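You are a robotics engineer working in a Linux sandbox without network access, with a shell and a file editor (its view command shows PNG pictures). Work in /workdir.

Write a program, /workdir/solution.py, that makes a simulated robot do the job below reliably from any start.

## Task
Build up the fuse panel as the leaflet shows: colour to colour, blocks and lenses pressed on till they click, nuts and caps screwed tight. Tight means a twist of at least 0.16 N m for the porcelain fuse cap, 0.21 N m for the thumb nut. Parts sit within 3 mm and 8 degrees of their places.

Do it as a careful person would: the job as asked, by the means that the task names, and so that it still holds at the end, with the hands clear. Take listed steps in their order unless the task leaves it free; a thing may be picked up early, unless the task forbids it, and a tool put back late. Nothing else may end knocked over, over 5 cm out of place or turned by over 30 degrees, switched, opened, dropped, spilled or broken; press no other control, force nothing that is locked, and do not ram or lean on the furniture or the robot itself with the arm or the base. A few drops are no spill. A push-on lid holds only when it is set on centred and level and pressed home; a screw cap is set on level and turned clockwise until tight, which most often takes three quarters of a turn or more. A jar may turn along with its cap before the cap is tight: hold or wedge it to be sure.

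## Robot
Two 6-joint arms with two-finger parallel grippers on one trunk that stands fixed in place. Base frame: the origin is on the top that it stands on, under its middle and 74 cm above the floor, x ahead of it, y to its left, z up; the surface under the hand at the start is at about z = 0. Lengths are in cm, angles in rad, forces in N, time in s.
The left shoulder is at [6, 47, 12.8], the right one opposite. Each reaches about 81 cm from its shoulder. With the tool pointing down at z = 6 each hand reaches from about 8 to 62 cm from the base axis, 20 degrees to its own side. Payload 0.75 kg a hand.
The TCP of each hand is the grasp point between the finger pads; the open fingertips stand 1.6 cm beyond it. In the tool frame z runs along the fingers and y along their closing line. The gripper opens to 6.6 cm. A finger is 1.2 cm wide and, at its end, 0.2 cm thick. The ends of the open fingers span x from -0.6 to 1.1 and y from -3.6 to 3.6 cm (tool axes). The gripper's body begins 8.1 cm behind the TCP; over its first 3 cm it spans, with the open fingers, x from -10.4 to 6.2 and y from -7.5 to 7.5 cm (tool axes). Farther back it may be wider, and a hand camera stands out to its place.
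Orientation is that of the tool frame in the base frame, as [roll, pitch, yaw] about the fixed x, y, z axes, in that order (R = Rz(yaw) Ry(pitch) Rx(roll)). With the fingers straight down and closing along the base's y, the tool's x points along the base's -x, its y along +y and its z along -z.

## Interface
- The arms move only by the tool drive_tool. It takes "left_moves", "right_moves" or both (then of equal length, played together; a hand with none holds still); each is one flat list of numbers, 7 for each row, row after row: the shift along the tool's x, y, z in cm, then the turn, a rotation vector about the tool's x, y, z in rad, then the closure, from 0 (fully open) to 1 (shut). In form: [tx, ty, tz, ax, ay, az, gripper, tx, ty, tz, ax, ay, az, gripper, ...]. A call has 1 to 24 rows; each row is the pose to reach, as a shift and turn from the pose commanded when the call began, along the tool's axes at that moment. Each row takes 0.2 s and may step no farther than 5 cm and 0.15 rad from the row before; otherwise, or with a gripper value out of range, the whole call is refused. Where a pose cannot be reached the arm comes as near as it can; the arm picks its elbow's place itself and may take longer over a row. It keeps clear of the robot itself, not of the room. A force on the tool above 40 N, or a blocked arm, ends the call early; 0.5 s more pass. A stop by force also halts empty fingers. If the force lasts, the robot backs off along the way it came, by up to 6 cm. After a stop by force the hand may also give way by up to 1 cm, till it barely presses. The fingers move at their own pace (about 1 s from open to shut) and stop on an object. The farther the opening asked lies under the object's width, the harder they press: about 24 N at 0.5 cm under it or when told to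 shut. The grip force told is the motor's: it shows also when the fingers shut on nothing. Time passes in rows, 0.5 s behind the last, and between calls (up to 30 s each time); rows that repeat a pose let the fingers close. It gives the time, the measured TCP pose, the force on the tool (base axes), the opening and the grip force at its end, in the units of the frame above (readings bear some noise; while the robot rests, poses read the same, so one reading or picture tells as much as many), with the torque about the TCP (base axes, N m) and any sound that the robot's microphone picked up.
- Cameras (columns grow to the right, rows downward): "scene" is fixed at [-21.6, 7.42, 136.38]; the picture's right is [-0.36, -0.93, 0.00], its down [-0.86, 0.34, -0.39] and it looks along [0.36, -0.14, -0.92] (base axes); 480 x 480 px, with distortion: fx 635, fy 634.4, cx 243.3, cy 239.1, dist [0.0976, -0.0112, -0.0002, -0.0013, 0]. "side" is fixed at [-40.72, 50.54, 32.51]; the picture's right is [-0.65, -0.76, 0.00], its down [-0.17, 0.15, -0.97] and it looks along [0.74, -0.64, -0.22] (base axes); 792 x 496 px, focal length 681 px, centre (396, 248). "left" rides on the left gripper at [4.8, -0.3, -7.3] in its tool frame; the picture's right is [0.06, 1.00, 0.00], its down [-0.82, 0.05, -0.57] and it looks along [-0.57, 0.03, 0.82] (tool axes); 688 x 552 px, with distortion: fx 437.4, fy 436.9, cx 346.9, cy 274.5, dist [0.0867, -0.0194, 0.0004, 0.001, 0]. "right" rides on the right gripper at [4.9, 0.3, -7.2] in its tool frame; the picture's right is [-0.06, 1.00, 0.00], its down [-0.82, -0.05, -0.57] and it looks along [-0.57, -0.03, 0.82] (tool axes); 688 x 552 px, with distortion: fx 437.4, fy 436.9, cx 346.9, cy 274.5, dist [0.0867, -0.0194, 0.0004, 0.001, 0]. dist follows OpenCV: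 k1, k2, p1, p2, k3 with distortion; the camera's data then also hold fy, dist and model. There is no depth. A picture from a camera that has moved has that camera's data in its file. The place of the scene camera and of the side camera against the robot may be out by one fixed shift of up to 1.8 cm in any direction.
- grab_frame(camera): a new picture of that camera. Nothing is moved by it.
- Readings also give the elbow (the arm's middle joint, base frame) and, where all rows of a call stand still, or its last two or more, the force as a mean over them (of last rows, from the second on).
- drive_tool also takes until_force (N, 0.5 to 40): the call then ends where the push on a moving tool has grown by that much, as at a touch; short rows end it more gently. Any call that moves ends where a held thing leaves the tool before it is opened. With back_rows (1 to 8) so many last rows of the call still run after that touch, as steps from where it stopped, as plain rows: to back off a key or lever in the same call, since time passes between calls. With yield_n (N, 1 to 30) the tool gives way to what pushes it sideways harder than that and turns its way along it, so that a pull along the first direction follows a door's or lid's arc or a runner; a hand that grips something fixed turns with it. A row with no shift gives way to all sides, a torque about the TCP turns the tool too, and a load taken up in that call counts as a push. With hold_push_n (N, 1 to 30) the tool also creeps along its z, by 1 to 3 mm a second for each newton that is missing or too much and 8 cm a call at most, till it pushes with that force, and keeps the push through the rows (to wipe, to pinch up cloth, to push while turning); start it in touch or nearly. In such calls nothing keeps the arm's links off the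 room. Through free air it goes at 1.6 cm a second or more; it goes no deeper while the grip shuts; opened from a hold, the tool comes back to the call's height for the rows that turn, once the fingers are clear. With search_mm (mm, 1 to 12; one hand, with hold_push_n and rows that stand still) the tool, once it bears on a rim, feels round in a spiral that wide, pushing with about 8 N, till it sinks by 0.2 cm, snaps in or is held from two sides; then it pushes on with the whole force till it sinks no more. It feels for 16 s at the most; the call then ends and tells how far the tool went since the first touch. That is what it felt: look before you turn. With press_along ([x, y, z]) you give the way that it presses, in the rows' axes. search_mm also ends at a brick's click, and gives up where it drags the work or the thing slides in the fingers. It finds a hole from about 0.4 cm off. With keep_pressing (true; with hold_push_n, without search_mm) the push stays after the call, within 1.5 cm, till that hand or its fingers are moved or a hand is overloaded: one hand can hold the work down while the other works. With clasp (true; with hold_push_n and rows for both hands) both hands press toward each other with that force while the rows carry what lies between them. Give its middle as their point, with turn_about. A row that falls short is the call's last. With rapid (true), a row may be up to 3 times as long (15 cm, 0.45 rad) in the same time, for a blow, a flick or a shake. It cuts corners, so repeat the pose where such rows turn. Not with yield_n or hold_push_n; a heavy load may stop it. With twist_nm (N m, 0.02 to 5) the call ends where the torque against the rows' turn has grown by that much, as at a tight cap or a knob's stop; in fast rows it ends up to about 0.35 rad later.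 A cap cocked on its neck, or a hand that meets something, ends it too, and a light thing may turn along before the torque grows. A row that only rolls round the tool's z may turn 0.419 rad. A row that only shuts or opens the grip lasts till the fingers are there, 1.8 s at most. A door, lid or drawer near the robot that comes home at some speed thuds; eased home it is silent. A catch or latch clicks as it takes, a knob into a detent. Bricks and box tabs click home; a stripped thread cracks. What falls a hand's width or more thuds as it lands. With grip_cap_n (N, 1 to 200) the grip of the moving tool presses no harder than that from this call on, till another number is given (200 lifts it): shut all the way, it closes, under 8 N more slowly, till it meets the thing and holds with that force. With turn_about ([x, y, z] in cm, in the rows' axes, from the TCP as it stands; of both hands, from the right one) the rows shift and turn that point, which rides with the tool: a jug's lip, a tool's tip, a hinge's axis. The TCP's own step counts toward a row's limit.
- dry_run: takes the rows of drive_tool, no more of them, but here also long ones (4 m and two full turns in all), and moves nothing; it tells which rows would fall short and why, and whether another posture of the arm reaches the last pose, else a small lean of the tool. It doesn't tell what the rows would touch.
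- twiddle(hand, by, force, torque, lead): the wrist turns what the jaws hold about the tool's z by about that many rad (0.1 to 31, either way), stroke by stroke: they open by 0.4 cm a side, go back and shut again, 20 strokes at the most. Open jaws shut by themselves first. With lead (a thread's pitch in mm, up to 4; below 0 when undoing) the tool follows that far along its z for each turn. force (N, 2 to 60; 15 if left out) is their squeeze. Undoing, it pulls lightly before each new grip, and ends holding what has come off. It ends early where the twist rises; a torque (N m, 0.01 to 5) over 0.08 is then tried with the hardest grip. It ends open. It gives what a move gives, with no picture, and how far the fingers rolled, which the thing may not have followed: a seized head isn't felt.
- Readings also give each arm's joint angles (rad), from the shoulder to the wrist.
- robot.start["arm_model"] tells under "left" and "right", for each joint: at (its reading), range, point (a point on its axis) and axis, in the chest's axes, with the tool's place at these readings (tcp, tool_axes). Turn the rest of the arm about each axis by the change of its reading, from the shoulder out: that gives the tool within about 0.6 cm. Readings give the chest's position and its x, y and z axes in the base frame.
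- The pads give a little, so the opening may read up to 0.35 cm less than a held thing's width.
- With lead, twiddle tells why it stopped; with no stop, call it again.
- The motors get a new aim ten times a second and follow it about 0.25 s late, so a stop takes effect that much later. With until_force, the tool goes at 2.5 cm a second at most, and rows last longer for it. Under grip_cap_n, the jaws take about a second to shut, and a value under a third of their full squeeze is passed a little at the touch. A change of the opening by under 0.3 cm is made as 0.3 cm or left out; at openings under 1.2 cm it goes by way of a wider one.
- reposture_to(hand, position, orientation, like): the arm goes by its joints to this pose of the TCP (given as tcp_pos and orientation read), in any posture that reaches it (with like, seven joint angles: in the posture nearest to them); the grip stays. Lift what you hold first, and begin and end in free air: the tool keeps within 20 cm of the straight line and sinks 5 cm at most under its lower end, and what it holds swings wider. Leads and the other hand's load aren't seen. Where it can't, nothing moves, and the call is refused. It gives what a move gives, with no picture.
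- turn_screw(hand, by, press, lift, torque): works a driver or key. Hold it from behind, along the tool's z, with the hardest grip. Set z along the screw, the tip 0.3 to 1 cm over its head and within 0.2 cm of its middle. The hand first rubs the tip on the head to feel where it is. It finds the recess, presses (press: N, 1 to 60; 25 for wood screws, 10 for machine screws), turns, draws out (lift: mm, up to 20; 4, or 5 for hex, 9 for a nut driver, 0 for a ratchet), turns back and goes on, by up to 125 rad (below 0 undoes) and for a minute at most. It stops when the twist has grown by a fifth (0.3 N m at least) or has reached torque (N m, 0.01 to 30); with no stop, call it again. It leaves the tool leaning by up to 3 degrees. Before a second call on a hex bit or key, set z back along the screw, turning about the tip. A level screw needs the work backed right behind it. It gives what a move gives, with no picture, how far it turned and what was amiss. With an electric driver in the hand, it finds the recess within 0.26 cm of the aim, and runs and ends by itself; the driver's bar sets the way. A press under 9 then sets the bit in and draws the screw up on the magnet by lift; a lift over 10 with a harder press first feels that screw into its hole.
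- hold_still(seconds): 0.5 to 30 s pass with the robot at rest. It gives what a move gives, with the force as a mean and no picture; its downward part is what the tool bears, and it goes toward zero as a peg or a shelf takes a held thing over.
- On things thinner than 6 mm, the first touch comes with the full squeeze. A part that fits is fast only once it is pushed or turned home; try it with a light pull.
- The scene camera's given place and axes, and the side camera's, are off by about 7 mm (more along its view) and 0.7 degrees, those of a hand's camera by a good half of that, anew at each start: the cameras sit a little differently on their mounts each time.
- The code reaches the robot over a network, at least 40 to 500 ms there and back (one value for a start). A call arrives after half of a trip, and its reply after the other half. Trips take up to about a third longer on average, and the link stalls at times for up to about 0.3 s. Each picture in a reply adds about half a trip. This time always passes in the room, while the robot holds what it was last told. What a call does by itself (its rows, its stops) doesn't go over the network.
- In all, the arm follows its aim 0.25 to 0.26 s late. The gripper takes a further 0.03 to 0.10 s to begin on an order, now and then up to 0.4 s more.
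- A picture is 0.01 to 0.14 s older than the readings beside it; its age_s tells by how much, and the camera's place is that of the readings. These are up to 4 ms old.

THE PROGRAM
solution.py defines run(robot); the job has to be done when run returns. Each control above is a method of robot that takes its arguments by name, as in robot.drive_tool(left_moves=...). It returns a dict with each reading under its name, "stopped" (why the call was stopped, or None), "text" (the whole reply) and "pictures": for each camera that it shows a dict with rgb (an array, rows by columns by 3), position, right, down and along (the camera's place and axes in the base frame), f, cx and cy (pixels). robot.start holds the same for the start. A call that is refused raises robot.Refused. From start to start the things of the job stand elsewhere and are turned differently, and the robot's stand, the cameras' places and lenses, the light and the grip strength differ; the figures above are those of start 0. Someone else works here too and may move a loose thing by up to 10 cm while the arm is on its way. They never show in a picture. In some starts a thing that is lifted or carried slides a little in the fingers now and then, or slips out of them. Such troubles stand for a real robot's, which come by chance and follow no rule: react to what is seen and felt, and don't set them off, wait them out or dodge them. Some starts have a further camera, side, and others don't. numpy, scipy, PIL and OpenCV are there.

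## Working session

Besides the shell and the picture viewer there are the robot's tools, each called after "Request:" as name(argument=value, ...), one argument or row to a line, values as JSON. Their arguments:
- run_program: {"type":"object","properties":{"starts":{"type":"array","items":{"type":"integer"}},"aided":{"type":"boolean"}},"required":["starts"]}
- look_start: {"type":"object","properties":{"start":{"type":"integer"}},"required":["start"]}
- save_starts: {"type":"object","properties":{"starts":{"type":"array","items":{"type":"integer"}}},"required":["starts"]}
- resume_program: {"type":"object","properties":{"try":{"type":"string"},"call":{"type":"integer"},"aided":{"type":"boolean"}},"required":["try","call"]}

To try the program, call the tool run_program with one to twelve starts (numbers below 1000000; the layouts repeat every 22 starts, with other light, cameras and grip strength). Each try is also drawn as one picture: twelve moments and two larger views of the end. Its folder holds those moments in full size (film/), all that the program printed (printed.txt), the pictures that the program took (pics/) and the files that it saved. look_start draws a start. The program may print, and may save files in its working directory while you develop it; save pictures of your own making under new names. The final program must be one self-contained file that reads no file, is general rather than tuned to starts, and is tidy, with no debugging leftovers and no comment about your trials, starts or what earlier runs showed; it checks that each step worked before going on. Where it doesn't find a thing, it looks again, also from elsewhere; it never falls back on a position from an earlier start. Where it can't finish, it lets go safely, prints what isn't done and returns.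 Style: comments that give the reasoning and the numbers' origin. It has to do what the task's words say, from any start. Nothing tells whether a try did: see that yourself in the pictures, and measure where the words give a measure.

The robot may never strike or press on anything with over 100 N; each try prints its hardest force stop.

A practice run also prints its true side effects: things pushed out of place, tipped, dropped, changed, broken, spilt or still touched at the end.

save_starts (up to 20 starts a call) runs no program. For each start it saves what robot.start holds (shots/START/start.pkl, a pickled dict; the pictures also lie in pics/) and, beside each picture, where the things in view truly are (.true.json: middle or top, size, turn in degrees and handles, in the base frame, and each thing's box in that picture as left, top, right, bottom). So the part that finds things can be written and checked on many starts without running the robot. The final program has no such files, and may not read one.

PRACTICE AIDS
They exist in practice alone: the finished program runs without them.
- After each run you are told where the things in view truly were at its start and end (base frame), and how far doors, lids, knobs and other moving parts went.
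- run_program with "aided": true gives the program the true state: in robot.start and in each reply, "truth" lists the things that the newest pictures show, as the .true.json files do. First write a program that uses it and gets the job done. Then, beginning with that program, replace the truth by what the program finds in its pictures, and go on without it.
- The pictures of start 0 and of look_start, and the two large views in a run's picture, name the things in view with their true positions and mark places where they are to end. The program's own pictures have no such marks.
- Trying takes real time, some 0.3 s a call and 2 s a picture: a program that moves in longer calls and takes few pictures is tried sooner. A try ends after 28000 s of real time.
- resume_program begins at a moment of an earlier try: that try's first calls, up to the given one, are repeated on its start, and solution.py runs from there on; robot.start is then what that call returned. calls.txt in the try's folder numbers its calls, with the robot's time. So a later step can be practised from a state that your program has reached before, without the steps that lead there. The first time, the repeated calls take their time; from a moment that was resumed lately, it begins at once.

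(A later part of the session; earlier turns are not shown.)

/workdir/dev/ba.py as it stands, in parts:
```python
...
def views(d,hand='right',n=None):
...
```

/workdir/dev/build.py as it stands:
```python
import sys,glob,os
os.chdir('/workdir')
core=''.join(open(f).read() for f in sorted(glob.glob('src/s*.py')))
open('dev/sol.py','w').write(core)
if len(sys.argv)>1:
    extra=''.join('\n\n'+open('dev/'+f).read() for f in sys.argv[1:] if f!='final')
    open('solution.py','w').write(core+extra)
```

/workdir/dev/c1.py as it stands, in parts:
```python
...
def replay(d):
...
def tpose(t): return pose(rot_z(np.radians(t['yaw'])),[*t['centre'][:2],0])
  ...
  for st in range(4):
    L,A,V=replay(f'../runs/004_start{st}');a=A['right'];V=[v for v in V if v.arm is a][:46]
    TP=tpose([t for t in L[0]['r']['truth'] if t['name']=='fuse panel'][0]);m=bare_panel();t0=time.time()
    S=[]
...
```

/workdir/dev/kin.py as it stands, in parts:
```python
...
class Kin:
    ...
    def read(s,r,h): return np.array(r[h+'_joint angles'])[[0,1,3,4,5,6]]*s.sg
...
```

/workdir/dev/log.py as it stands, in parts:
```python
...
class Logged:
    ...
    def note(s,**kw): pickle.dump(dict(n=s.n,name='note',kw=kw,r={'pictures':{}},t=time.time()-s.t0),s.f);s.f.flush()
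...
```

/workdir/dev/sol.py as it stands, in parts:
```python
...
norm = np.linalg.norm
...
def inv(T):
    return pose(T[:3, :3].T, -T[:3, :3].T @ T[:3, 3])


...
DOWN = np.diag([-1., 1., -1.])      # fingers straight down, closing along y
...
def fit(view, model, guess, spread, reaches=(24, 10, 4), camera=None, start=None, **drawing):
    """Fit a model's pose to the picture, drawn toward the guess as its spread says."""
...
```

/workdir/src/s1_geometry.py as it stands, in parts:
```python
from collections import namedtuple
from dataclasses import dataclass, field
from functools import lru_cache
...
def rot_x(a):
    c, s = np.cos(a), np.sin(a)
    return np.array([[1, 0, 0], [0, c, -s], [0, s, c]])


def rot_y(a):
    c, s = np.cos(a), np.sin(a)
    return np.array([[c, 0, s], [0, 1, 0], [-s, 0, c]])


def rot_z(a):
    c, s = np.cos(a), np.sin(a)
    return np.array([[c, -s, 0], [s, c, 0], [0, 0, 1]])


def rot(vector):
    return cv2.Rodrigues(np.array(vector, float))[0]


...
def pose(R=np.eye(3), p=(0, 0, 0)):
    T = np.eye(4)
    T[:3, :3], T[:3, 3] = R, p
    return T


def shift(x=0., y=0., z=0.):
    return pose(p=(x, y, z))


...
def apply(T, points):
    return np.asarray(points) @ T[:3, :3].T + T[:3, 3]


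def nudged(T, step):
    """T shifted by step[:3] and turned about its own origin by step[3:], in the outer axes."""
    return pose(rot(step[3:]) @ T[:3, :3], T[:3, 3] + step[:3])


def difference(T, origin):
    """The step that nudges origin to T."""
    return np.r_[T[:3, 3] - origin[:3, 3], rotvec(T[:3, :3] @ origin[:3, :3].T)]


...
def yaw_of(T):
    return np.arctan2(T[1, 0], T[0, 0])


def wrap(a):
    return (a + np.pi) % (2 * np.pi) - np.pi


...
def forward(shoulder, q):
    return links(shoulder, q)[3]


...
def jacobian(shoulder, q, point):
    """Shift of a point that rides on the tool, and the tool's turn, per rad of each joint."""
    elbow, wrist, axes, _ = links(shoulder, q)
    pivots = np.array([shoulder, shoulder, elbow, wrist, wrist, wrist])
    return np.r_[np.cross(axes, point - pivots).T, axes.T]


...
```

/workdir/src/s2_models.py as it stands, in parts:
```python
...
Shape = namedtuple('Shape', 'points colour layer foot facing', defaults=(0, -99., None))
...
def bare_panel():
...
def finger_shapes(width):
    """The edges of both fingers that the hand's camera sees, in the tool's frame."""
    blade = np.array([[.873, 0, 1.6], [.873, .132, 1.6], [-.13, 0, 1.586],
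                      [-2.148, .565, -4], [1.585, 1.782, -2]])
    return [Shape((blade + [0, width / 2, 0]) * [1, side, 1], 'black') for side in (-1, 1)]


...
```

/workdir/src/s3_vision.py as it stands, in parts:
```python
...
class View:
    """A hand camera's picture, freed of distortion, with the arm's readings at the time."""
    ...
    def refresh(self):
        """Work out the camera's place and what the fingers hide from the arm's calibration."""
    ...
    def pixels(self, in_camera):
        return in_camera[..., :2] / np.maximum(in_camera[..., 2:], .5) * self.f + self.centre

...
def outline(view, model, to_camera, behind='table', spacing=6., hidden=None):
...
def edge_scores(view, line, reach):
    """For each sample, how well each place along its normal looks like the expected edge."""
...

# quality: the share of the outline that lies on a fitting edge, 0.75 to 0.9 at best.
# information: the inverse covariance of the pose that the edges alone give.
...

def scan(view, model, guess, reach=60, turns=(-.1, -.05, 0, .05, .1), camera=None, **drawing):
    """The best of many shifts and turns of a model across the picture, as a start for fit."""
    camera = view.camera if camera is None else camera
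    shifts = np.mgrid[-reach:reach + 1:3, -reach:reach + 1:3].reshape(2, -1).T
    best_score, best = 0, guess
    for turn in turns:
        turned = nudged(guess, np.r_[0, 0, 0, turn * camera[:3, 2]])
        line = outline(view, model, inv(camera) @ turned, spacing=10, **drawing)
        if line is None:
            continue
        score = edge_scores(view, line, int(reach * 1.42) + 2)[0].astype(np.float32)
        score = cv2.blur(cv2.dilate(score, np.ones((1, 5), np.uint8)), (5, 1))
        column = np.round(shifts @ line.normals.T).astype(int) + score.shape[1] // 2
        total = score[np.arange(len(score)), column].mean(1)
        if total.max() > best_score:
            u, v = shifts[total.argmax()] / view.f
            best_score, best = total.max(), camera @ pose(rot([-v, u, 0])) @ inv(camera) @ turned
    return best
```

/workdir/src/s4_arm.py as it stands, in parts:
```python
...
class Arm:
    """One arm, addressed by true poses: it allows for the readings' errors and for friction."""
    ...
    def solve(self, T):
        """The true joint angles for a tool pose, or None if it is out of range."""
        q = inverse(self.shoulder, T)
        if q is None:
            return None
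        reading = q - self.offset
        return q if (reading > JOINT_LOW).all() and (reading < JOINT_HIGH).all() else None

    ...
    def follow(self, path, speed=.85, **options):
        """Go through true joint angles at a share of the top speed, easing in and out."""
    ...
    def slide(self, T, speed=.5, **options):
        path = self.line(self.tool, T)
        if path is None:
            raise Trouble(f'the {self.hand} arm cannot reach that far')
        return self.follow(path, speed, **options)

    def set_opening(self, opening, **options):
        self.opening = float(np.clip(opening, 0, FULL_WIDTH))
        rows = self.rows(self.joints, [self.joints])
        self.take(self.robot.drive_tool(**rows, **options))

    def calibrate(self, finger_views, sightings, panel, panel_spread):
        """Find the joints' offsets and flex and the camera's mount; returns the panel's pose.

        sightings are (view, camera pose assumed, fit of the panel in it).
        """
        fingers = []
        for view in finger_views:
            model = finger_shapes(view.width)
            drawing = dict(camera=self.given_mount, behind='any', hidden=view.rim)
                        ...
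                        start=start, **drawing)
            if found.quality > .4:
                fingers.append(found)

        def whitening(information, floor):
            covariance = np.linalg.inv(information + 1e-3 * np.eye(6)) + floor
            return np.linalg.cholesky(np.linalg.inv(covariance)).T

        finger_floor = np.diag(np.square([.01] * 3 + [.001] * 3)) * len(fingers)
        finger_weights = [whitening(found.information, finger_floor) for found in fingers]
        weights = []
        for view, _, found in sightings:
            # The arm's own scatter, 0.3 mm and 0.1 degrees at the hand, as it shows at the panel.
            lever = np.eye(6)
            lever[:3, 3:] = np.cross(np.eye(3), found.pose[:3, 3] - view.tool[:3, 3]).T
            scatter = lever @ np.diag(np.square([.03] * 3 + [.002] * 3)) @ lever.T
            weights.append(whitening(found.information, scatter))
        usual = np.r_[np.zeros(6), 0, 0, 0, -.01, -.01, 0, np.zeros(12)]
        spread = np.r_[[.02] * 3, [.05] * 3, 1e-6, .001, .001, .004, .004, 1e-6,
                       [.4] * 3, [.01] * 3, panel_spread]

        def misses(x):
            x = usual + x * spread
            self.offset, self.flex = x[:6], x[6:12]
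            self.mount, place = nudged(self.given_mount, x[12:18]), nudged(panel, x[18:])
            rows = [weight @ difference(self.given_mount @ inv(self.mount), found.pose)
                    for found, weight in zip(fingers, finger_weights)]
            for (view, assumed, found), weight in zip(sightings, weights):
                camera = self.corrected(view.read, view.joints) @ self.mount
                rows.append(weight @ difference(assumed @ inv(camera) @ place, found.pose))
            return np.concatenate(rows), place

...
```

```bash
cd /workdir/dev; cat > c2.py <<'E'
from c1 import *
for st in range(4):
    L,A,V=replay(f'../runs/004_start{st}');a=A['right'];VV=[v for v in V if v.arm is a];V=VV[:46]
    TP=tpose([t for t in L[0]['r']['truth'] if t['name']=='fuse panel'][0]);m=bare_panel()
    S=[]
    for v in V:
        f=fit(v,m,TP,[3,3,3,.1,.1,.1],start=scan(v,m,TP))
        if f.quality>.6 and f.count>120: S.append((v,v.camera,f))
    print('==',st,'given',a.given_mount[:3,3])
    for v in V[:3]+VV[-9:-5]:
        model = finger_shapes(v.width);dr= dict(camera=a.given_mount, behind='any', hidden=v.rim)
        start = scan(v, model, np.eye(4), 42, (-.02, .02), **dr)
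        f= fit(v, model, np.eye(4), [.5, .5, .5, .015, .015, .015], (16, 8, 4, 3),start=start, **dr)
        M=inv(f.pose)@a.given_mount;d=difference(M,a.given_mount)
        print('  w',v.width,'q %.2f'%f.quality,f.count,M[:3,3],np.degrees(d[3:]),np.sqrt(np.diag(np.linalg.inv(f.information)))*[10,10,10,57,57,57])
    P=a.calibrate([],S,TP,[2,2,.02,.001,.001,.1])
    print(st,len(S),'off',np.degrees(a.offset),'flex',a.flex*1000,'mount',a.mount[:3,3],np.degrees(difference(a.mount,a.given_mount)[3:]),'panel',difference(P,TP),'sc',a.scatter.std())
E
python3 c2.py
```

```text
== 0 given [ 5.    0.37 -7.16]
  w 6.61 q 0.58 249 [ 4.64  0.41 -7.49] [-0.14 -0.21  0.69] [0.06 0.05 0.06 0.13 0.14 0.12]
  w 6.61 q 0.63 252 [ 4.61  0.75 -7.55] [ 0.62 -0.52  2.56] [0.05 0.04 0.05 0.12 0.13 0.1 ]
  w 6.61 q 0.64 252 [ 4.61  0.82 -7.48] [ 0.79 -0.56  2.98] [0.05 0.04 0.06 0.12 0.13 0.1 ]
  w 5.28 q 0.56 273 [ 4.6   0.3  -7.64] [-0.65 -0.92  0.25] [0.05 0.03 0.05 0.14 0.13 0.1 ]
  w 3.99 q 0.65 262 [ 4.57  0.34 -7.73] [-0.28 -0.5   0.31] [0.05 0.03 0.06 0.12 0.14 0.1 ]
  w 2.59 q 0.63 257 [ 4.57  0.34 -7.71] [-0.23 -0.53  0.32] [0.06 0.04 0.07 0.12 0.16 0.11]
  w 1.99 q 0.65 255 [ 4.55  0.34 -7.67] [-0.24 -0.51  0.37] [0.06 0.04 0.07 0.12 0.17 0.12]
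0 45 off [-0.39  0.08 -0.18  1.82 -2.64  4.14] flex [-0.   -0.33  0.85 -6.8  -4.92 -0.  ] mount [ 4.62  0.35 -7.85] [-0.56 -0.35  0.13] panel [ 0.72  0.28  0.01 -0.   -0.    0.01] sc 0.4021820074698444
== 1 given [ 4.64  0.17 -7.27]
  w 6.6 q 0.62 249 [ 4.95 -0.24 -7.13] [-1.05 -0.5  -3.3 ] [0.05 0.05 0.06 0.12 0.14 0.12]
  w 6.6 q 0.56 240 [ 4.96  0.29 -6.99] [ 0.1  -0.3  -0.38] [0.06 0.06 0.06 0.13 0.15 0.14]
  w 6.6 q 0.57 248 [ 4.8   0.47 -7.22] [ 0.28 -0.37  0.44] [0.05 0.05 0.06 0.13 0.15 0.1 ]
  w 5.3 q 0.55 285 [ 4.79  0.26 -7.18] [ 0.33 -0.38 -0.26] [0.05 0.03 0.05 0.14 0.12 0.11]
  w 4.0 q 0.49 276 [ 4.86  0.44 -7.2 ] [ 1.01 -0.85  0.29] [0.05 0.03 0.06 0.15 0.15 0.12]
  w 2.6 q 0.59 266 [ 4.85  0.43 -7.31] [ 0.54 -0.55  0.44] [0.06 0.04 0.07 0.13 0.16 0.13]
  w 2.0 q 0.58 265 [ 4.83  0.42 -7.27] [ 0.54 -0.52  0.41] [0.06 0.04 0.07 0.13 0.17 0.13]
1 44 off [-0.51 -0.4   0.05  3.47  0.15  1.24] flex [ 0.    0.01  1.5  -4.55 -5.82  0.  ] mount [ 4.73  0.26 -7.43] [ 0.18 -0.33  0.03] panel [-0.37  0.33  0.02 -0.   -0.    0.01] sc 0.6009731690142904
== 2 given [ 4.85  0.29 -7.28]
  w 6.6 q 0.68 252 [ 5.01  0.29 -7.27] [-0.25 -0.22  0.08] [0.05 0.04 0.05 0.12 0.13 0.1 ]
  w 6.6 q 0.70 252 [ 5.01  0.28 -7.28] [-0.3  -0.2   0.05] [0.05 0.04 0.05 0.12 0.13 0.1 ]
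  w 6.6 q 0.68 252 [ 5.01  0.27 -7.28] [-0.32 -0.22  0.02] [0.05 0.04 0.05 0.12 0.13 0.1 ]
  w 5.3 q 0.66 278 [ 5.01  0.28 -7.26] [-0.28 -0.28  0.08] [0.05 0.03 0.05 0.12 0.12 0.11]
  w 4.0 q 0.67 270 [ 5.02  0.29 -7.28] [-0.25 -0.28  0.17] [0.05 0.03 0.05 0.13 0.14 0.12]
  w 2.6 q 0.65 265 [ 5.01  0.31 -7.28] [-0.18 -0.24  0.27] [0.06 0.03 0.07 0.12 0.17 0.13]
  w 2.0 q 0.64 263 [ 4.99  0.35 -7.19] [-0.11 -0.34  0.53] [0.06 0.03 0.07 0.11 0.18 0.13]
2 46 off [ 0.01  0.23  0.04  0.95  0.08 -1.1 ] flex [ 0.    0.17  0.79 -6.07 -6.31  0.  ] mount [ 5.07  0.25 -7.33] [-0.43 -0.22 -0.03] panel [-0.42  0.13  0.    0.    0.   -0.  ] sc 0.6435144139561313
== 3 given [ 4.81  0.4  -7.29]
  w 6.6 q 0.70 232 [ 5.42 -0.09 -7.06] [ 0.22 -0.29  0.03] [0.05 0.05 0.06 0.13 0.14 0.13]
  w 6.6 q 0.71 233 [ 5.43 -0.09 -7.06] [ 0.22 -0.3   0.02] [0.05 0.05 0.06 0.14 0.14 0.13]
  w 6.6 q 0.73 232 [ 5.43 -0.1  -7.05] [ 0.2  -0.37 -0.01] [0.05 0.05 0.06 0.13 0.14 0.13]
  w 5.3 q 0.70 258 [ 5.43 -0.09 -7.03] [ 0.21 -0.37  0.04] [0.05 0.04 0.05 0.14 0.14 0.13]
  w 4.01 q 0.64 264 [ 5.43 -0.05 -6.99] [ 0.32 -0.44  0.28] [0.05 0.03 0.05 0.15 0.15 0.14]
  w 2.59 q 0.67 258 [ 5.4  -0.01 -6.96] [ 0.45 -0.41  0.57] [0.06 0.03 0.06 0.13 0.17 0.15]
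  w 1.99 q 0.66 256 [ 5.41 -0.05 -7.  ] [ 0.32 -0.37  0.36] [0.07 0.03 0.07 0.12 0.18 0.15]
3 46 off [-0.06  0.36  0.21  1.12 -0.74 -2.68] flex [ 0.   -0.25  0.69 -2.82 -6.52  0.  ] mount [ 5.43 -0.02 -7.08] [-0.11 -0.42 -0.03] panel [-0.17  0.2   0.01  0.    0.01 -0.  ] sc 0.4725808911340611
```

```bash
cd /workdir/src; python3 - <<'E'
import re
s=open('s3_vision.py').read()
a=s.index('def scan(')
s=s[:a]+'''def scan(view, model, guesses, reach=60, turns=(-.1, -.05, 0, .05, .1), camera=None, **drawing):
    """The best of many shifts and turns of a model across the picture, as a start for fit."""
    camera = view.camera if camera is None else camera
    shifts = np.mgrid[-reach:reach + 1:3, -reach:reach + 1:3].reshape(2, -1).T
    best_score, best = 0, guesses[0]
    for guess, turn in product(guesses, turns):
        turned = nudged(guess, np.r_[0, 0, 0, turn * camera[:3, 2]])
        line = outline(view, model, inv(camera) @ turned, spacing=10, **drawing)
        if line is None:
            continue
        score = edge_scores(view, line, int(reach * 1.42) + 2)[0].astype(np.float32)
        score = cv2.blur(cv2.dilate(score, np.ones((1, 5), np.uint8)), (5, 1))
        column = np.round(shifts @ line.normals.T).astype(int) + score.shape[1] // 2
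        total = score[np.arange(len(score)), column].mean(1)
        if total.max() > best_score:
            u, v = shifts[total.argmax()] / view.f
            best_score, best = total.max(), camera @ pose(rot([-v, u, 0])) @ inv(camera) @ turned
    return best
'''
open('s3_vision.py','w').write(s)
s=open('s2_models.py').read()
s=s.replace("""    return [Shape((blade + [0, width / 2, 0]) * [1, side, 1], 'black') for side in (-1, 1)]""","""    return [Shape((blade + [0, width / 2, 0]) * [1, side, 1], 'black', foot=-1.95)
            for side in (-1, 1)]""")
open('s2_models.py','w').write(s)
s=open('s4_arm.py').read()
a=s.index('    def calibrate(');b=s.index('        def whitening')
s=s[:a]+'''    def find_fingers(self, views):
        """Where the open fingers truly are, in the tool's frame that the given mount implies."""
        view = copy(views[0])
        view.rgb = np.mean([v.rgb for v in views], axis=0).astype(np.uint8)     # blurs all else
        model = finger_shapes(view.width)
        drawing = dict(camera=self.given_mount, behind='any', hidden=view.rim)
        guesses = [nudged(np.eye(4), np.r_[depth * self.given_mount[:3, 2], 0, 0, 0])
                   for depth in np.arange(-1, 1.1, .2)]
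        start = scan(view, model, guesses, 51, (-.02, 0, .02), **drawing)
        return fit(view, model, np.eye(4), [.5] * 3 + [.006] * 3, (10, 6, 4, 3), start=start,
                   spacing=4, **drawing)

    def calibrate(self, fingers, sightings, panel, panel_spread):
        """Find the joints' offsets and flex and the camera's mount; returns the panel's pose.

        sightings are (view, camera pose assumed, fit of the panel in it).
        """
'''+s[b:]
s=s.replace('''        finger_floor = np.diag(np.square([.01] * 3 + [.001] * 3)) * len(fingers)
        finger_weights = [whitening(found.information, finger_floor) for found in fingers]
''','''        finger_weight = whitening(fingers.information, np.diag(np.square([.015] * 3 + [.002] * 3)))
''').replace('''            rows = [weight @ difference(self.given_mount @ inv(self.mount), found.pose)
                    for found, weight in zip(fingers, finger_weights)]
''','''            rows = [finger_weight @ difference(self.given_mount @ inv(self.mount), fingers.pose)]
''').replace("usual = np.r_[np.zeros(6), 0, 0, 0, -.01, -.01, 0, np.zeros(12)]","usual = np.r_[np.zeros(6), 0, 0, .0008, -.0055, -.006, 0, np.zeros(12)]").replace("1e-6, .001, .001, .004, .004, 1e-6","1e-6, .0005, .001, .002, .002, 1e-6")
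open('s4_arm.py','w').write(s)
s=open('s1_geometry.py').read()
s=s.replace("from dataclasses","from copy import copy\nfrom dataclasses")
open('s1_geometry.py','w').write(s)
E
cd ../dev; python3 build.py
cat > c2.py <<'E'
from c1 import *
import pickle
for st in range(4):
    L,A,V=replay(f'../runs/004_start{st}');a=A['right'];VV=[v for v in V if v.arm is a];V=VV[:46]
    TP=tpose([t for t in L[0]['r']['truth'] if t['name']=='fuse panel'][0]);m=bare_panel()
    S=[]
    for v in V:
        f=fit(v,m,TP,[3,3,3,.1,.1,.1],start=scan(v,m,[TP]))
        if f.quality>.6 and f.count>120: S.append((v,v.camera,f))
    print('==',st,'given',a.given_mount[:3,3])
    for k in (0,8,16):
        t0=time.time();f=a.find_fingers(V[k:k+8])
        M=inv(f.pose)@a.given_mount;d=difference(M,a.given_mount)
        print('  q %.2f'%f.quality,f.count,M[:3,3],np.degrees(d[3:]),time.time()-t0)
    P=a.calibrate(f,S[:10],TP,[2,2,.02,.001,.001,.1])
    print(st,len(S),'off',np.degrees(a.offset),'flex',a.flex*1000,'mount',a.mount[:3,3],np.degrees(difference(a.mount,a.given_mount)[3:]),'panel',difference(P,TP),'sc',a.scatter.std(),a.scatter[:6])
    E=[]
    for v,c,f in S[10:]:
        v.refresh();g=fit(v,m,P,[3,3,3,.1,.1,.1]);E.append(np.r_[10*(g.pose@inv(P)@v.tool-v.tool)[:3,3],np.degrees(difference(g.pose,P)[3:])])
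    print('   test',np.mean(E,0),np.std(E,0))
E
python3 c2.py
```

```text
== 0 given [ 5.    0.37 -7.16]
  q 0.65 200 [ 4.26  0.54 -6.53] [-0.33 -0.25 -0.11] 0.20232868194580078
  q 0.66 201 [ 4.25  0.57 -6.54] [-0.28 -0.21  0.03] 0.18652772903442383
  q 0.65 201 [ 4.25  0.55 -6.53] [-0.31 -0.25 -0.06] 0.188185453414917
0 45 off [ 0.25 -0.   -1.87  1.83 -1.25  4.29] flex [-0.   -0.59  1.9  -3.69 -1.85 -0.  ] mount [ 4.61  0.43 -6.96] [-0.42 -0.24 -0.14] panel [ 0.48  0.83 -0.01  0.   -0.    0.02] sc 4.156024694607416 [-20.87   6.94  21.86   0.27   0.01   0.46]
   test [-0.4  -0.29  0.05  0.04 -0.11 -0.  ] [1.09 1.6  0.4  0.11 0.18 0.16]
== 1 given [ 4.64  0.17 -7.27]
  q 0.86 195 [ 4.87  0.37 -7.48] [ 0.26 -0.24  0.07] 0.16648030281066895
  q 0.86 195 [ 4.87  0.36 -7.48] [ 0.25 -0.23  0.07] 0.19503235816955566
  q 0.86 195 [ 4.87  0.36 -7.48] [ 0.25 -0.23  0.07] 0.18885087966918945
1 44 off [-0.21 -0.49  0.3   3.61 -0.04  1.48] flex [-0.    0.03  1.34 -5.34 -6.16 -0.  ] mount [ 4.77  0.3  -7.47] [ 0.2  -0.4   0.02] panel [-0.6   0.37  0.01 -0.   -0.    0.01] sc 1.2154513607721777 [ 7.67  3.21 -0.12  0.03  0.89  0.27]
   test [ 0.25  0.31 -0.04 -0.08  0.04  0.04] [0.44 0.58 0.37 0.15 0.12 0.07]
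== 2 given [ 4.85  0.29 -7.28]
  q 0.86 198 [ 5.01  0.3  -7.3 ] [-0.18 -0.17  0.11] 0.1736431121826172
  q 0.86 198 [ 5.01  0.3  -7.3 ] [-0.18 -0.17  0.11] 0.16825151443481445
  q 0.86 198 [ 5.01  0.3  -7.3 ] [-0.18 -0.17  0.11] 0.18908357620239258
2 46 off [-0.08  0.22  0.06  0.85  0.08 -1.1 ] flex [-0.    0.16  0.5  -5.64 -6.25 -0.  ] mount [ 5.05  0.26 -7.3 ] [-0.42 -0.19  0.  ] panel [-0.31  0.11  0.    0.    0.   -0.  ] sc 0.7227129178443513 [-2.3  -0.04  0.09  0.74  0.08  0.63]
   test [ 0.2  -0.02  0.01 -0.05  0.09 -0.05] [0.41 0.25 0.31 0.08 0.08 0.12]
== 3 given [ 4.81  0.4  -7.29]
  q 0.86 196 [ 5.42 -0.1  -7.07] [ 0.18 -0.27 -0.01] 0.15267395973205566
  q 0.85 196 [ 5.42 -0.1  -7.07] [ 0.19 -0.27 -0.  ] 0.16615080833435059
  q 0.67 189 [ 5.55  0.05 -7.48] [-0.03 -0.09  0.58] 0.1829068660736084
3 46 off [-0.27  0.26  0.82  0.88 -1.36 -3.2 ] flex [-0.   -0.29  1.35 -5.05 -5.79 -0.  ] mount [ 5.46  0.03 -7.39] [-0.06 -0.44  0.49] panel [ 0.04 -0.04  0.01 -0.    0.   -0.01] sc 1.2334586373501761 [ 7.42  0.11 -2.13 -0.19  1.71  0.39]
   test [ 0.43  0.4  -0.07 -0.08  0.07 -0.05] [0.58 0.67 0.41 0.08 0.1  0.12]
```

```bash
cd /workdir/src; python3 - <<'E'
s=open('s3_vision.py').read()
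a=s.index('# quality: the share')
s=s[:a]+'''def sensitivity(view, camera, T, line):
    """Each sample's place along its normal (px), and its change per step of the pose T."""
    levers = line.points @ T[:3, :3].T
    seen = apply(inv(camera), levers + T[:3, 3])
    depth = seen[:, 2:]
    pull = np.c_[line.normals, -(line.normals * seen[:, :2]).sum(1, keepdims=True) / depth]
    pull = (pull * view.f / depth) @ camera[:3, :3].T
    return (view.pixels(seen) * line.normals).sum(1), np.c_[pull, np.cross(levers, pull)]


# quality: the share of the outline that lies on a fitting edge, 0.75 to 0.9 at best.
# information: the inverse covariance of the pose that the edges alone give.
Fit = namedtuple('Fit', 'pose quality count information')


def fit(view, model, guess, spread, reaches=(24, 10, 4), camera=None, start=None, **drawing):
    """Fit a model's pose to the picture, drawn toward the guess as its spread says."""
    camera = view.camera if camera is None else camera
    prior = np.diag(1 / np.square(spread))
    T = guess if start is None else start
    for reach in reaches:
        line = outline(view, model, inv(camera) @ T, **drawing)
        if line is None:
            return Fit(T, 0., 0, np.zeros((6, 6)))
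        score, offset = edge_scores(view, line, reach)
        best = np.argsort(-score, 1)[:, :3]
        score = np.take_along_axis(score, best, 1)
        edges = (line.uv * line.normals).sum(1)[:, None] + np.take_along_axis(offset, best, 1)
        # Each sample weighs its three best edges; the tolerance narrows as the model settles.
        for tolerance in np.geomspace(reach / 2, max(reach / 10, .7), 7):
            places, J = sensitivity(view, camera, T, line)
            miss = edges - places[:, None]
            weights = score * np.exp(-miss ** 2 / (2 * tolerance ** 2))
            weights /= weights.sum(1, keepdims=True) + .08
            information = J.T @ (J * weights.sum(1, keepdims=True)) / (2 * tolerance) ** 2
            gradient = J.T @ (weights * miss).sum(1) / (2 * tolerance) ** 2
            T = nudged(T, np.linalg.solve(information + prior,
                                          gradient + prior @ difference(guess, T)))
    return Fit(T, weights.sum(1).mean(), len(weights), information)


def scan(view, model, guess, span, camera=None, **drawing):
    """The best pose on a grid of +-span (three of its six are not 0), as a start for fit."""
    camera = view.camera if camera is None else camera
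    line = outline(view, model, inv(camera) @ guess, spacing=10, **drawing)
    if line is None:
        return guess
    J = sensitivity(view, camera, guess, line)[1].astype(np.float32)
    counts = np.minimum(span * np.sqrt((J ** 2).mean(0)) / 2, 14).astype(int)
    ticks = [np.linspace(-s, s, 2 * n + 1) if n else [0] for s, n in zip(span, counts)]
    steps = np.stack(np.meshgrid(*ticks), -1).reshape(-1, 6).astype(np.float32)
    reach = 80
    score = edge_scores(view, line, reach)[0].astype(np.float32)
    score = cv2.blur(cv2.dilate(score, np.ones((1, 5), np.uint8)), (5, 1))
    score[:, [0, -1]] = 0
    total = sum(row[np.clip(steps @ pull + reach + .5, 0, 2 * reach).astype(int)]
                for row, pull in zip(score, J))
    return nudged(guess, steps[total.argmax()])
'''
open('s3_vision.py','w').write(s)
s=open('s4_arm.py').read()
a=s.index('        guesses = [nudged');b=s.index('        return fit(view, model, np.eye(4)')
s=s[:a]+'''        start = scan(view, model, np.eye(4), np.array([1.1, 1.1, 1.1, 0, 0, 0]), **drawing)
'''+s[b:]
open('s4_arm.py','w').write(s)
E
cd ../dev; python3 build.py; sed -i 's/scan(v,m,\[TP\])/scan(v,m,TP,np.array([3.5,3.5,0,0,0,.12]))/' c2.py; python3 c2.py
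```

```text
== 0 given [ 5.    0.37 -7.16]
  q 0.87 192 [ 4.58  0.34 -7.86] [-0.23 -0.3   0.25] 0.042531490325927734
  q 0.87 192 [ 4.58  0.34 -7.86] [-0.24 -0.27  0.25] 0.029833316802978516
  q 0.87 192 [ 4.58  0.34 -7.86] [-0.23 -0.28  0.26] 0.029173612594604492
0 44 off [-0.07 -0.02 -0.11  1.83 -2.73  4.07] flex [ 0.   -0.2   1.05 -5.25 -5.47  0.  ] mount [ 4.6   0.32 -7.87] [-0.57 -0.33  0.16] panel [ 0.53  0.39  0.   -0.   -0.    0.01] sc 0.6251426181144727 [-0.83 -2.42  0.22  1.35  0.25  0.57]
   test [-0.02  0.16  0.12 -0.03 -0.02 -0.01] [0.27 0.34 0.24 0.05 0.08 0.03]
== 1 given [ 4.64  0.17 -7.27]
  q 0.86 195 [ 4.87  0.37 -7.48] [ 0.26 -0.24  0.07] 0.033338069915771484
  q 0.86 195 [ 4.87  0.37 -7.48] [ 0.25 -0.23  0.07] 0.03276801109313965
  q 0.86 195 [ 4.87  0.36 -7.48] [ 0.25 -0.23  0.07] 0.029357433319091797
1 46 off [-0.22 -0.48  0.3   3.6  -0.05  1.48] flex [-0.    0.01  1.33 -5.36 -6.16 -0.  ] mount [ 4.76  0.3  -7.48] [ 0.2  -0.39  0.02] panel [-0.6   0.37  0.01 -0.   -0.    0.01] sc 1.2482870723764135 [7.98 3.21 0.23 0.03 0.81 0.28]
   test [ 0.22  0.38 -0.03 -0.09  0.04  0.04] [0.46 0.63 0.38 0.16 0.12 0.07]
== 2 given [ 4.85  0.29 -7.28]
  q 0.86 198 [ 5.01  0.3  -7.3 ] [-0.18 -0.17  0.11] 0.029795408248901367
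  q 0.86 198 [ 5.01  0.3  -7.3 ] [-0.17 -0.17  0.11] 0.028169870376586914
  q 0.86 198 [ 5.01  0.3  -7.3 ] [-0.18 -0.17  0.12] 0.029868602752685547
2 46 off [-0.08  0.23  0.04  0.86  0.09 -1.11] flex [ 0.    0.16  0.47 -5.62 -6.25  0.  ] mount [ 5.04  0.26 -7.3 ] [-0.42 -0.17  0.  ] panel [-0.31  0.11  0.    0.    0.   -0.  ] sc 0.7113549785541188 [-2.12 -0.05  0.09  0.77  0.    0.64]
   test [ 0.22 -0.03  0.06 -0.04  0.1  -0.05] [0.42 0.25 0.31 0.08 0.09 0.12]
== 3 given [ 4.81  0.4  -7.29]
  q 0.69 190 [ 5.51 -0.24 -7.33] [ 0.2  -0.23 -0.49] 0.02822399139404297
  q 0.85 196 [ 5.42 -0.1  -7.07] [ 0.2  -0.27  0.  ] 0.02666640281677246
  q 0.86 196 [ 5.42 -0.1  -7.07] [ 0.18 -0.26 -0.  ] 0.032239675521850586
3 46 off [ 0.07  0.38  0.13  0.94 -0.83 -2.81] flex [ 0.   -0.55  1.28 -3.83 -5.48  0.  ] mount [ 5.43 -0.06 -7.06] [-0.07 -0.41 -0.08] panel [-0.12  0.22  0.    0.    0.    0.  ] sc 0.9204616413575754 [ 0.43 -5.26  0.37  1.02  0.75  0.39]
   test [ 0.16  0.03  0.07 -0.01  0.09 -0.02] [0.45 0.41 0.36 0.08 0.12 0.05]
```

```bash
cd /workdir/src; python3 - <<'E'
s=open('s4_arm.py').read()
s=s.replace('''        start = scan(view, model, np.eye(4), np.array([1.1, 1.1, 1.1, 0, 0, 0]), **drawing)
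''','''        start = np.eye(4)
        for span in (1.1, .6):
            start = scan(view, model, start, span * np.array([1, 1, 1, 0, 0, 0]), **drawing)
''')
s=s.replace('''    def set_opening(''','''    def settle(self, T, point=np.zeros(3), tolerance=.03, tries=5):
        """Bring a point that rides on the tool to where the tool pose T puts it.

        The big joints stick and slip by a millimetre or so; the last of the
        sideways error is taken out with the wrist, which tilts the tool by 0.3
        degrees for each millimetre.
        """
        for _ in range(tries):
            tool = self.tool
            miss = np.r_[apply(T, point) - apply(tool, point), difference(T, tool)[3:]]
            if norm(miss[:3]) > .25 or norm(miss[3:]) > .03:
                self.slide(T)
            elif norm(miss[:2]) > tolerance or abs(miss[5]) > tolerance / 5:
                q = self.posture
                J = jacobian(self.shoulder, q, apply(tool, point))[[0, 1, 5], 3:]
                self.follow([q + np.r_[0, 0, 0, np.linalg.solve(J, miss[[0, 1, 5]])]])
            else:
                break

    def set_opening(''')
open('s4_arm.py','w').write(s)
E
cd ../dev; cat > exp2.py <<'E'
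def hand(heading,tilt=0.,lean=0.): return rot_z(heading)@rot_y(-tilt)@rot_x(lean)@DOWN
def look_pose(arm,aim,dist,heading,tilt=0.,lean=0.,a=.42):
    R=hand(heading,tilt,lean)
    return pose(R,np.array(aim)-dist*R@[-np.sin(a),0,np.cos(a)]-R@arm.mount[:3,3])
def safe(arm,T,zmin):
    p=T[:3,3];w=p-20*T[:3,2]
    return arm.solve(T) is not None and p[2]>=zmin and p[0]<(43 if p[2]>20 else 38 if -42<p[1]<12 else 52) and min(norm(p[:2]),norm(w[:2]),norm((p-9*T[:3,2])[:2]))>17 and norm((p-arm.shoulder)[:2])>22 and p[1]<30
def go(arm,T,lift=0):
    path=[];t=arm.tool;q=arm.posture;end=arm.solve(T)
    def up(T):
        for z in (lift,lift-3):
            if T[2,3]<z:
                l=arm.line(T,shift(z=z-T[2,3])@T)
                if l: return l
        return []
    path=up(t);down=up(T)[::-1]+[end]
    a=path[-1] if path else q
    mid=list(np.linspace(a,down[0],12)[1:-1])
    if min(norm(forward(arm.shoulder,m)[:2,3]) for m in mid)<15:
        v=arm.solve(pose(DOWN,[24,arm.shoulder[1]*.35,22]));mid=list(np.linspace(a,v,8)[1:])+list(np.linspace(v,down[0],8)[1:-1])
    r=arm.follow(path+mid+down)
    if r['stopped'] or 'out of reach' in r['text']: print('!!',r['text'][:300])
    return r
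def run(robot):
    robot=Logged(robot);s=robot.start
    L,R=Arm(robot,'left'),Arm(robot,'right')
    truth={}
    def learn(ts):
        for t in ts or []: truth[(t['name'],round(t['centre'][0]/3),round(t['centre'][1]/3))]=t
    learn(s['truth'])
    pn=[t for t in s['truth'] if t['name']=='fuse panel'][0];P=pose(rot_z(np.radians(pn['yaw'])),[*pn['centre'][:2],0])
    rng=np.random.default_rng(int(abs(P[0,3]*P[1,3])*10))
    def park(a): go(a,pose(hand(-np.sign(a.shoulder[1])*.3),[32,a.shoulder[1]*.88,28]),20)
    def see(a,**kw):
        robot.note(**kw);r=robot.grab_frame(camera=a.hand);learn(r.get('truth'));return View(a,r['pictures'][a.hand])
    park(L);m=bare_panel()
    for a in(R,L):
        views=[];S=[]
        aims=[(46,-48),(26,-52),(26,-34),(47,-30),(46,-12),(27,-16),(10,-31),(9,-14),(16,1),(33,3)] if a is R else [(52,24),(52,6),(36,-6),(36,10),(36,26),(20,24),(20,8),(18,-8),(6,14),(6,28)]
        for i,aim in enumerate(aims):
            want=np.arctan2(*(np.array(aim)-a.shoulder[:2])[::-1])+.5*(-1)**i
            for d in sorted(np.arange(-3,3.1,.25),key=abs):
                T=look_pose(a,[*aim,0],34,want+d)
                if safe(a,T,20): break
            else: print('no view',aim);continue
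            go(a,T,20);views.append(see(a,kind='survey'))
        k=0;c=P[:3,3]
        for n in range(3000):
            if k>=12: break
            want=np.arctan2(*(c-a.shoulder)[1::-1])
            if a is R: T=look_pose(a,c+[*rng.uniform(-3,3,2),2],rng.uniform(19,28),want+(k-5.5)*.42+rng.normal()*(.1+n*.002),*rng.uniform(-.4,.4,2))
            else: T=look_pose(a,c+[*rng.uniform(-3,3,2),2],rng.uniform(22,40),want+(k-5.5)*.25+rng.normal()*(.2+n*.002),rng.uniform(-.2,.6),rng.uniform(-.5,.5),rng.uniform(.3,.7))
            if not safe(a,T,12): continue
            go(a,T,14);v=see(a,kind='calib');k+=1
            f=fit(v,m,P,[3,3,3,.1,.1,.1],start=scan(v,m,P,np.array([3.5,3.5,0,0,0,.12])))
            print(a.hand,'q %.2f'%f.quality,f.count,end='; ')
            if f.quality>.6 and f.count>100: S.append((v,v.camera,f))
        fg=a.find_fingers(views)
        P2=a.calibrate(fg,S,P,[.05,.05,.02,.001,.001,.01] if a is R else [.01]*3+[.001]*3)
        if a is R: P=P2
        print('\n',a.hand,len(S),'fing %.2f'%fg.quality,np.degrees(a.offset).round(2),a.mount[:3,3].round(2),a.scatter.std().round(2),a.scatter[:3].round(1))
        robot.note(kind='calibration',hand=a.hand,offset=a.offset,flex=a.flex,mount=a.mount,P=P)
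        del views,S
        if a is R:
            for i in range(6):
                T=pose(hand(yaw_of(P)+np.pi/2 if abs(wrap(yaw_of(P)+np.pi/2-1))<1.6 else yaw_of(P)-np.pi/2),apply(P,[rng.uniform(-10,10),rng.uniform(-4,4),9.]))
                if not safe(a,T,8): continue
                go(a,T,13);e=[]
                for j in range(4):
                    e.append((difference(T,a.tool)[[0,1,2,5]]*[10,10,10,57]).round(1));a.settle(T,tries=1)
                see(a,kind='settled',T=T)
                print('settle',*e)
        done={}
        for t in list(truth.values()):
            nm=t['name'];c=np.array(t['centre'])
            if t['size'][0]>10 or (('ring' in nm or 'cartridge' in nm or 'cap' in nm)!=(a is L)): continue
            key=nm if 'block' in nm else nm.split()[-1]
            if done.get(key,0)>=2: continue
            k=0;h0=rng.uniform(0,6.3)
            for n in range(400):
                if k>=3: break
                T=look_pose(a,c,rng.uniform(14,17)+2*k,h0+k*2+rng.normal()*n*.02,(0,.35,.6)[k],0,(.33,.5,.6)[k])
                if not safe(a,T,7.5): continue
                go(a,T,14);see(a,kind='close',part=t);k+=1
            done[key]=done.get(key,0)+(k>0)
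        park(a)
    robot.note(kind='truth',truth=list(truth.values()))
E
python3 build.py log.py exp2.py; python3 -c "
import sys;sys.path.insert(0,'..');import solution"
```

```text
(no output)
```

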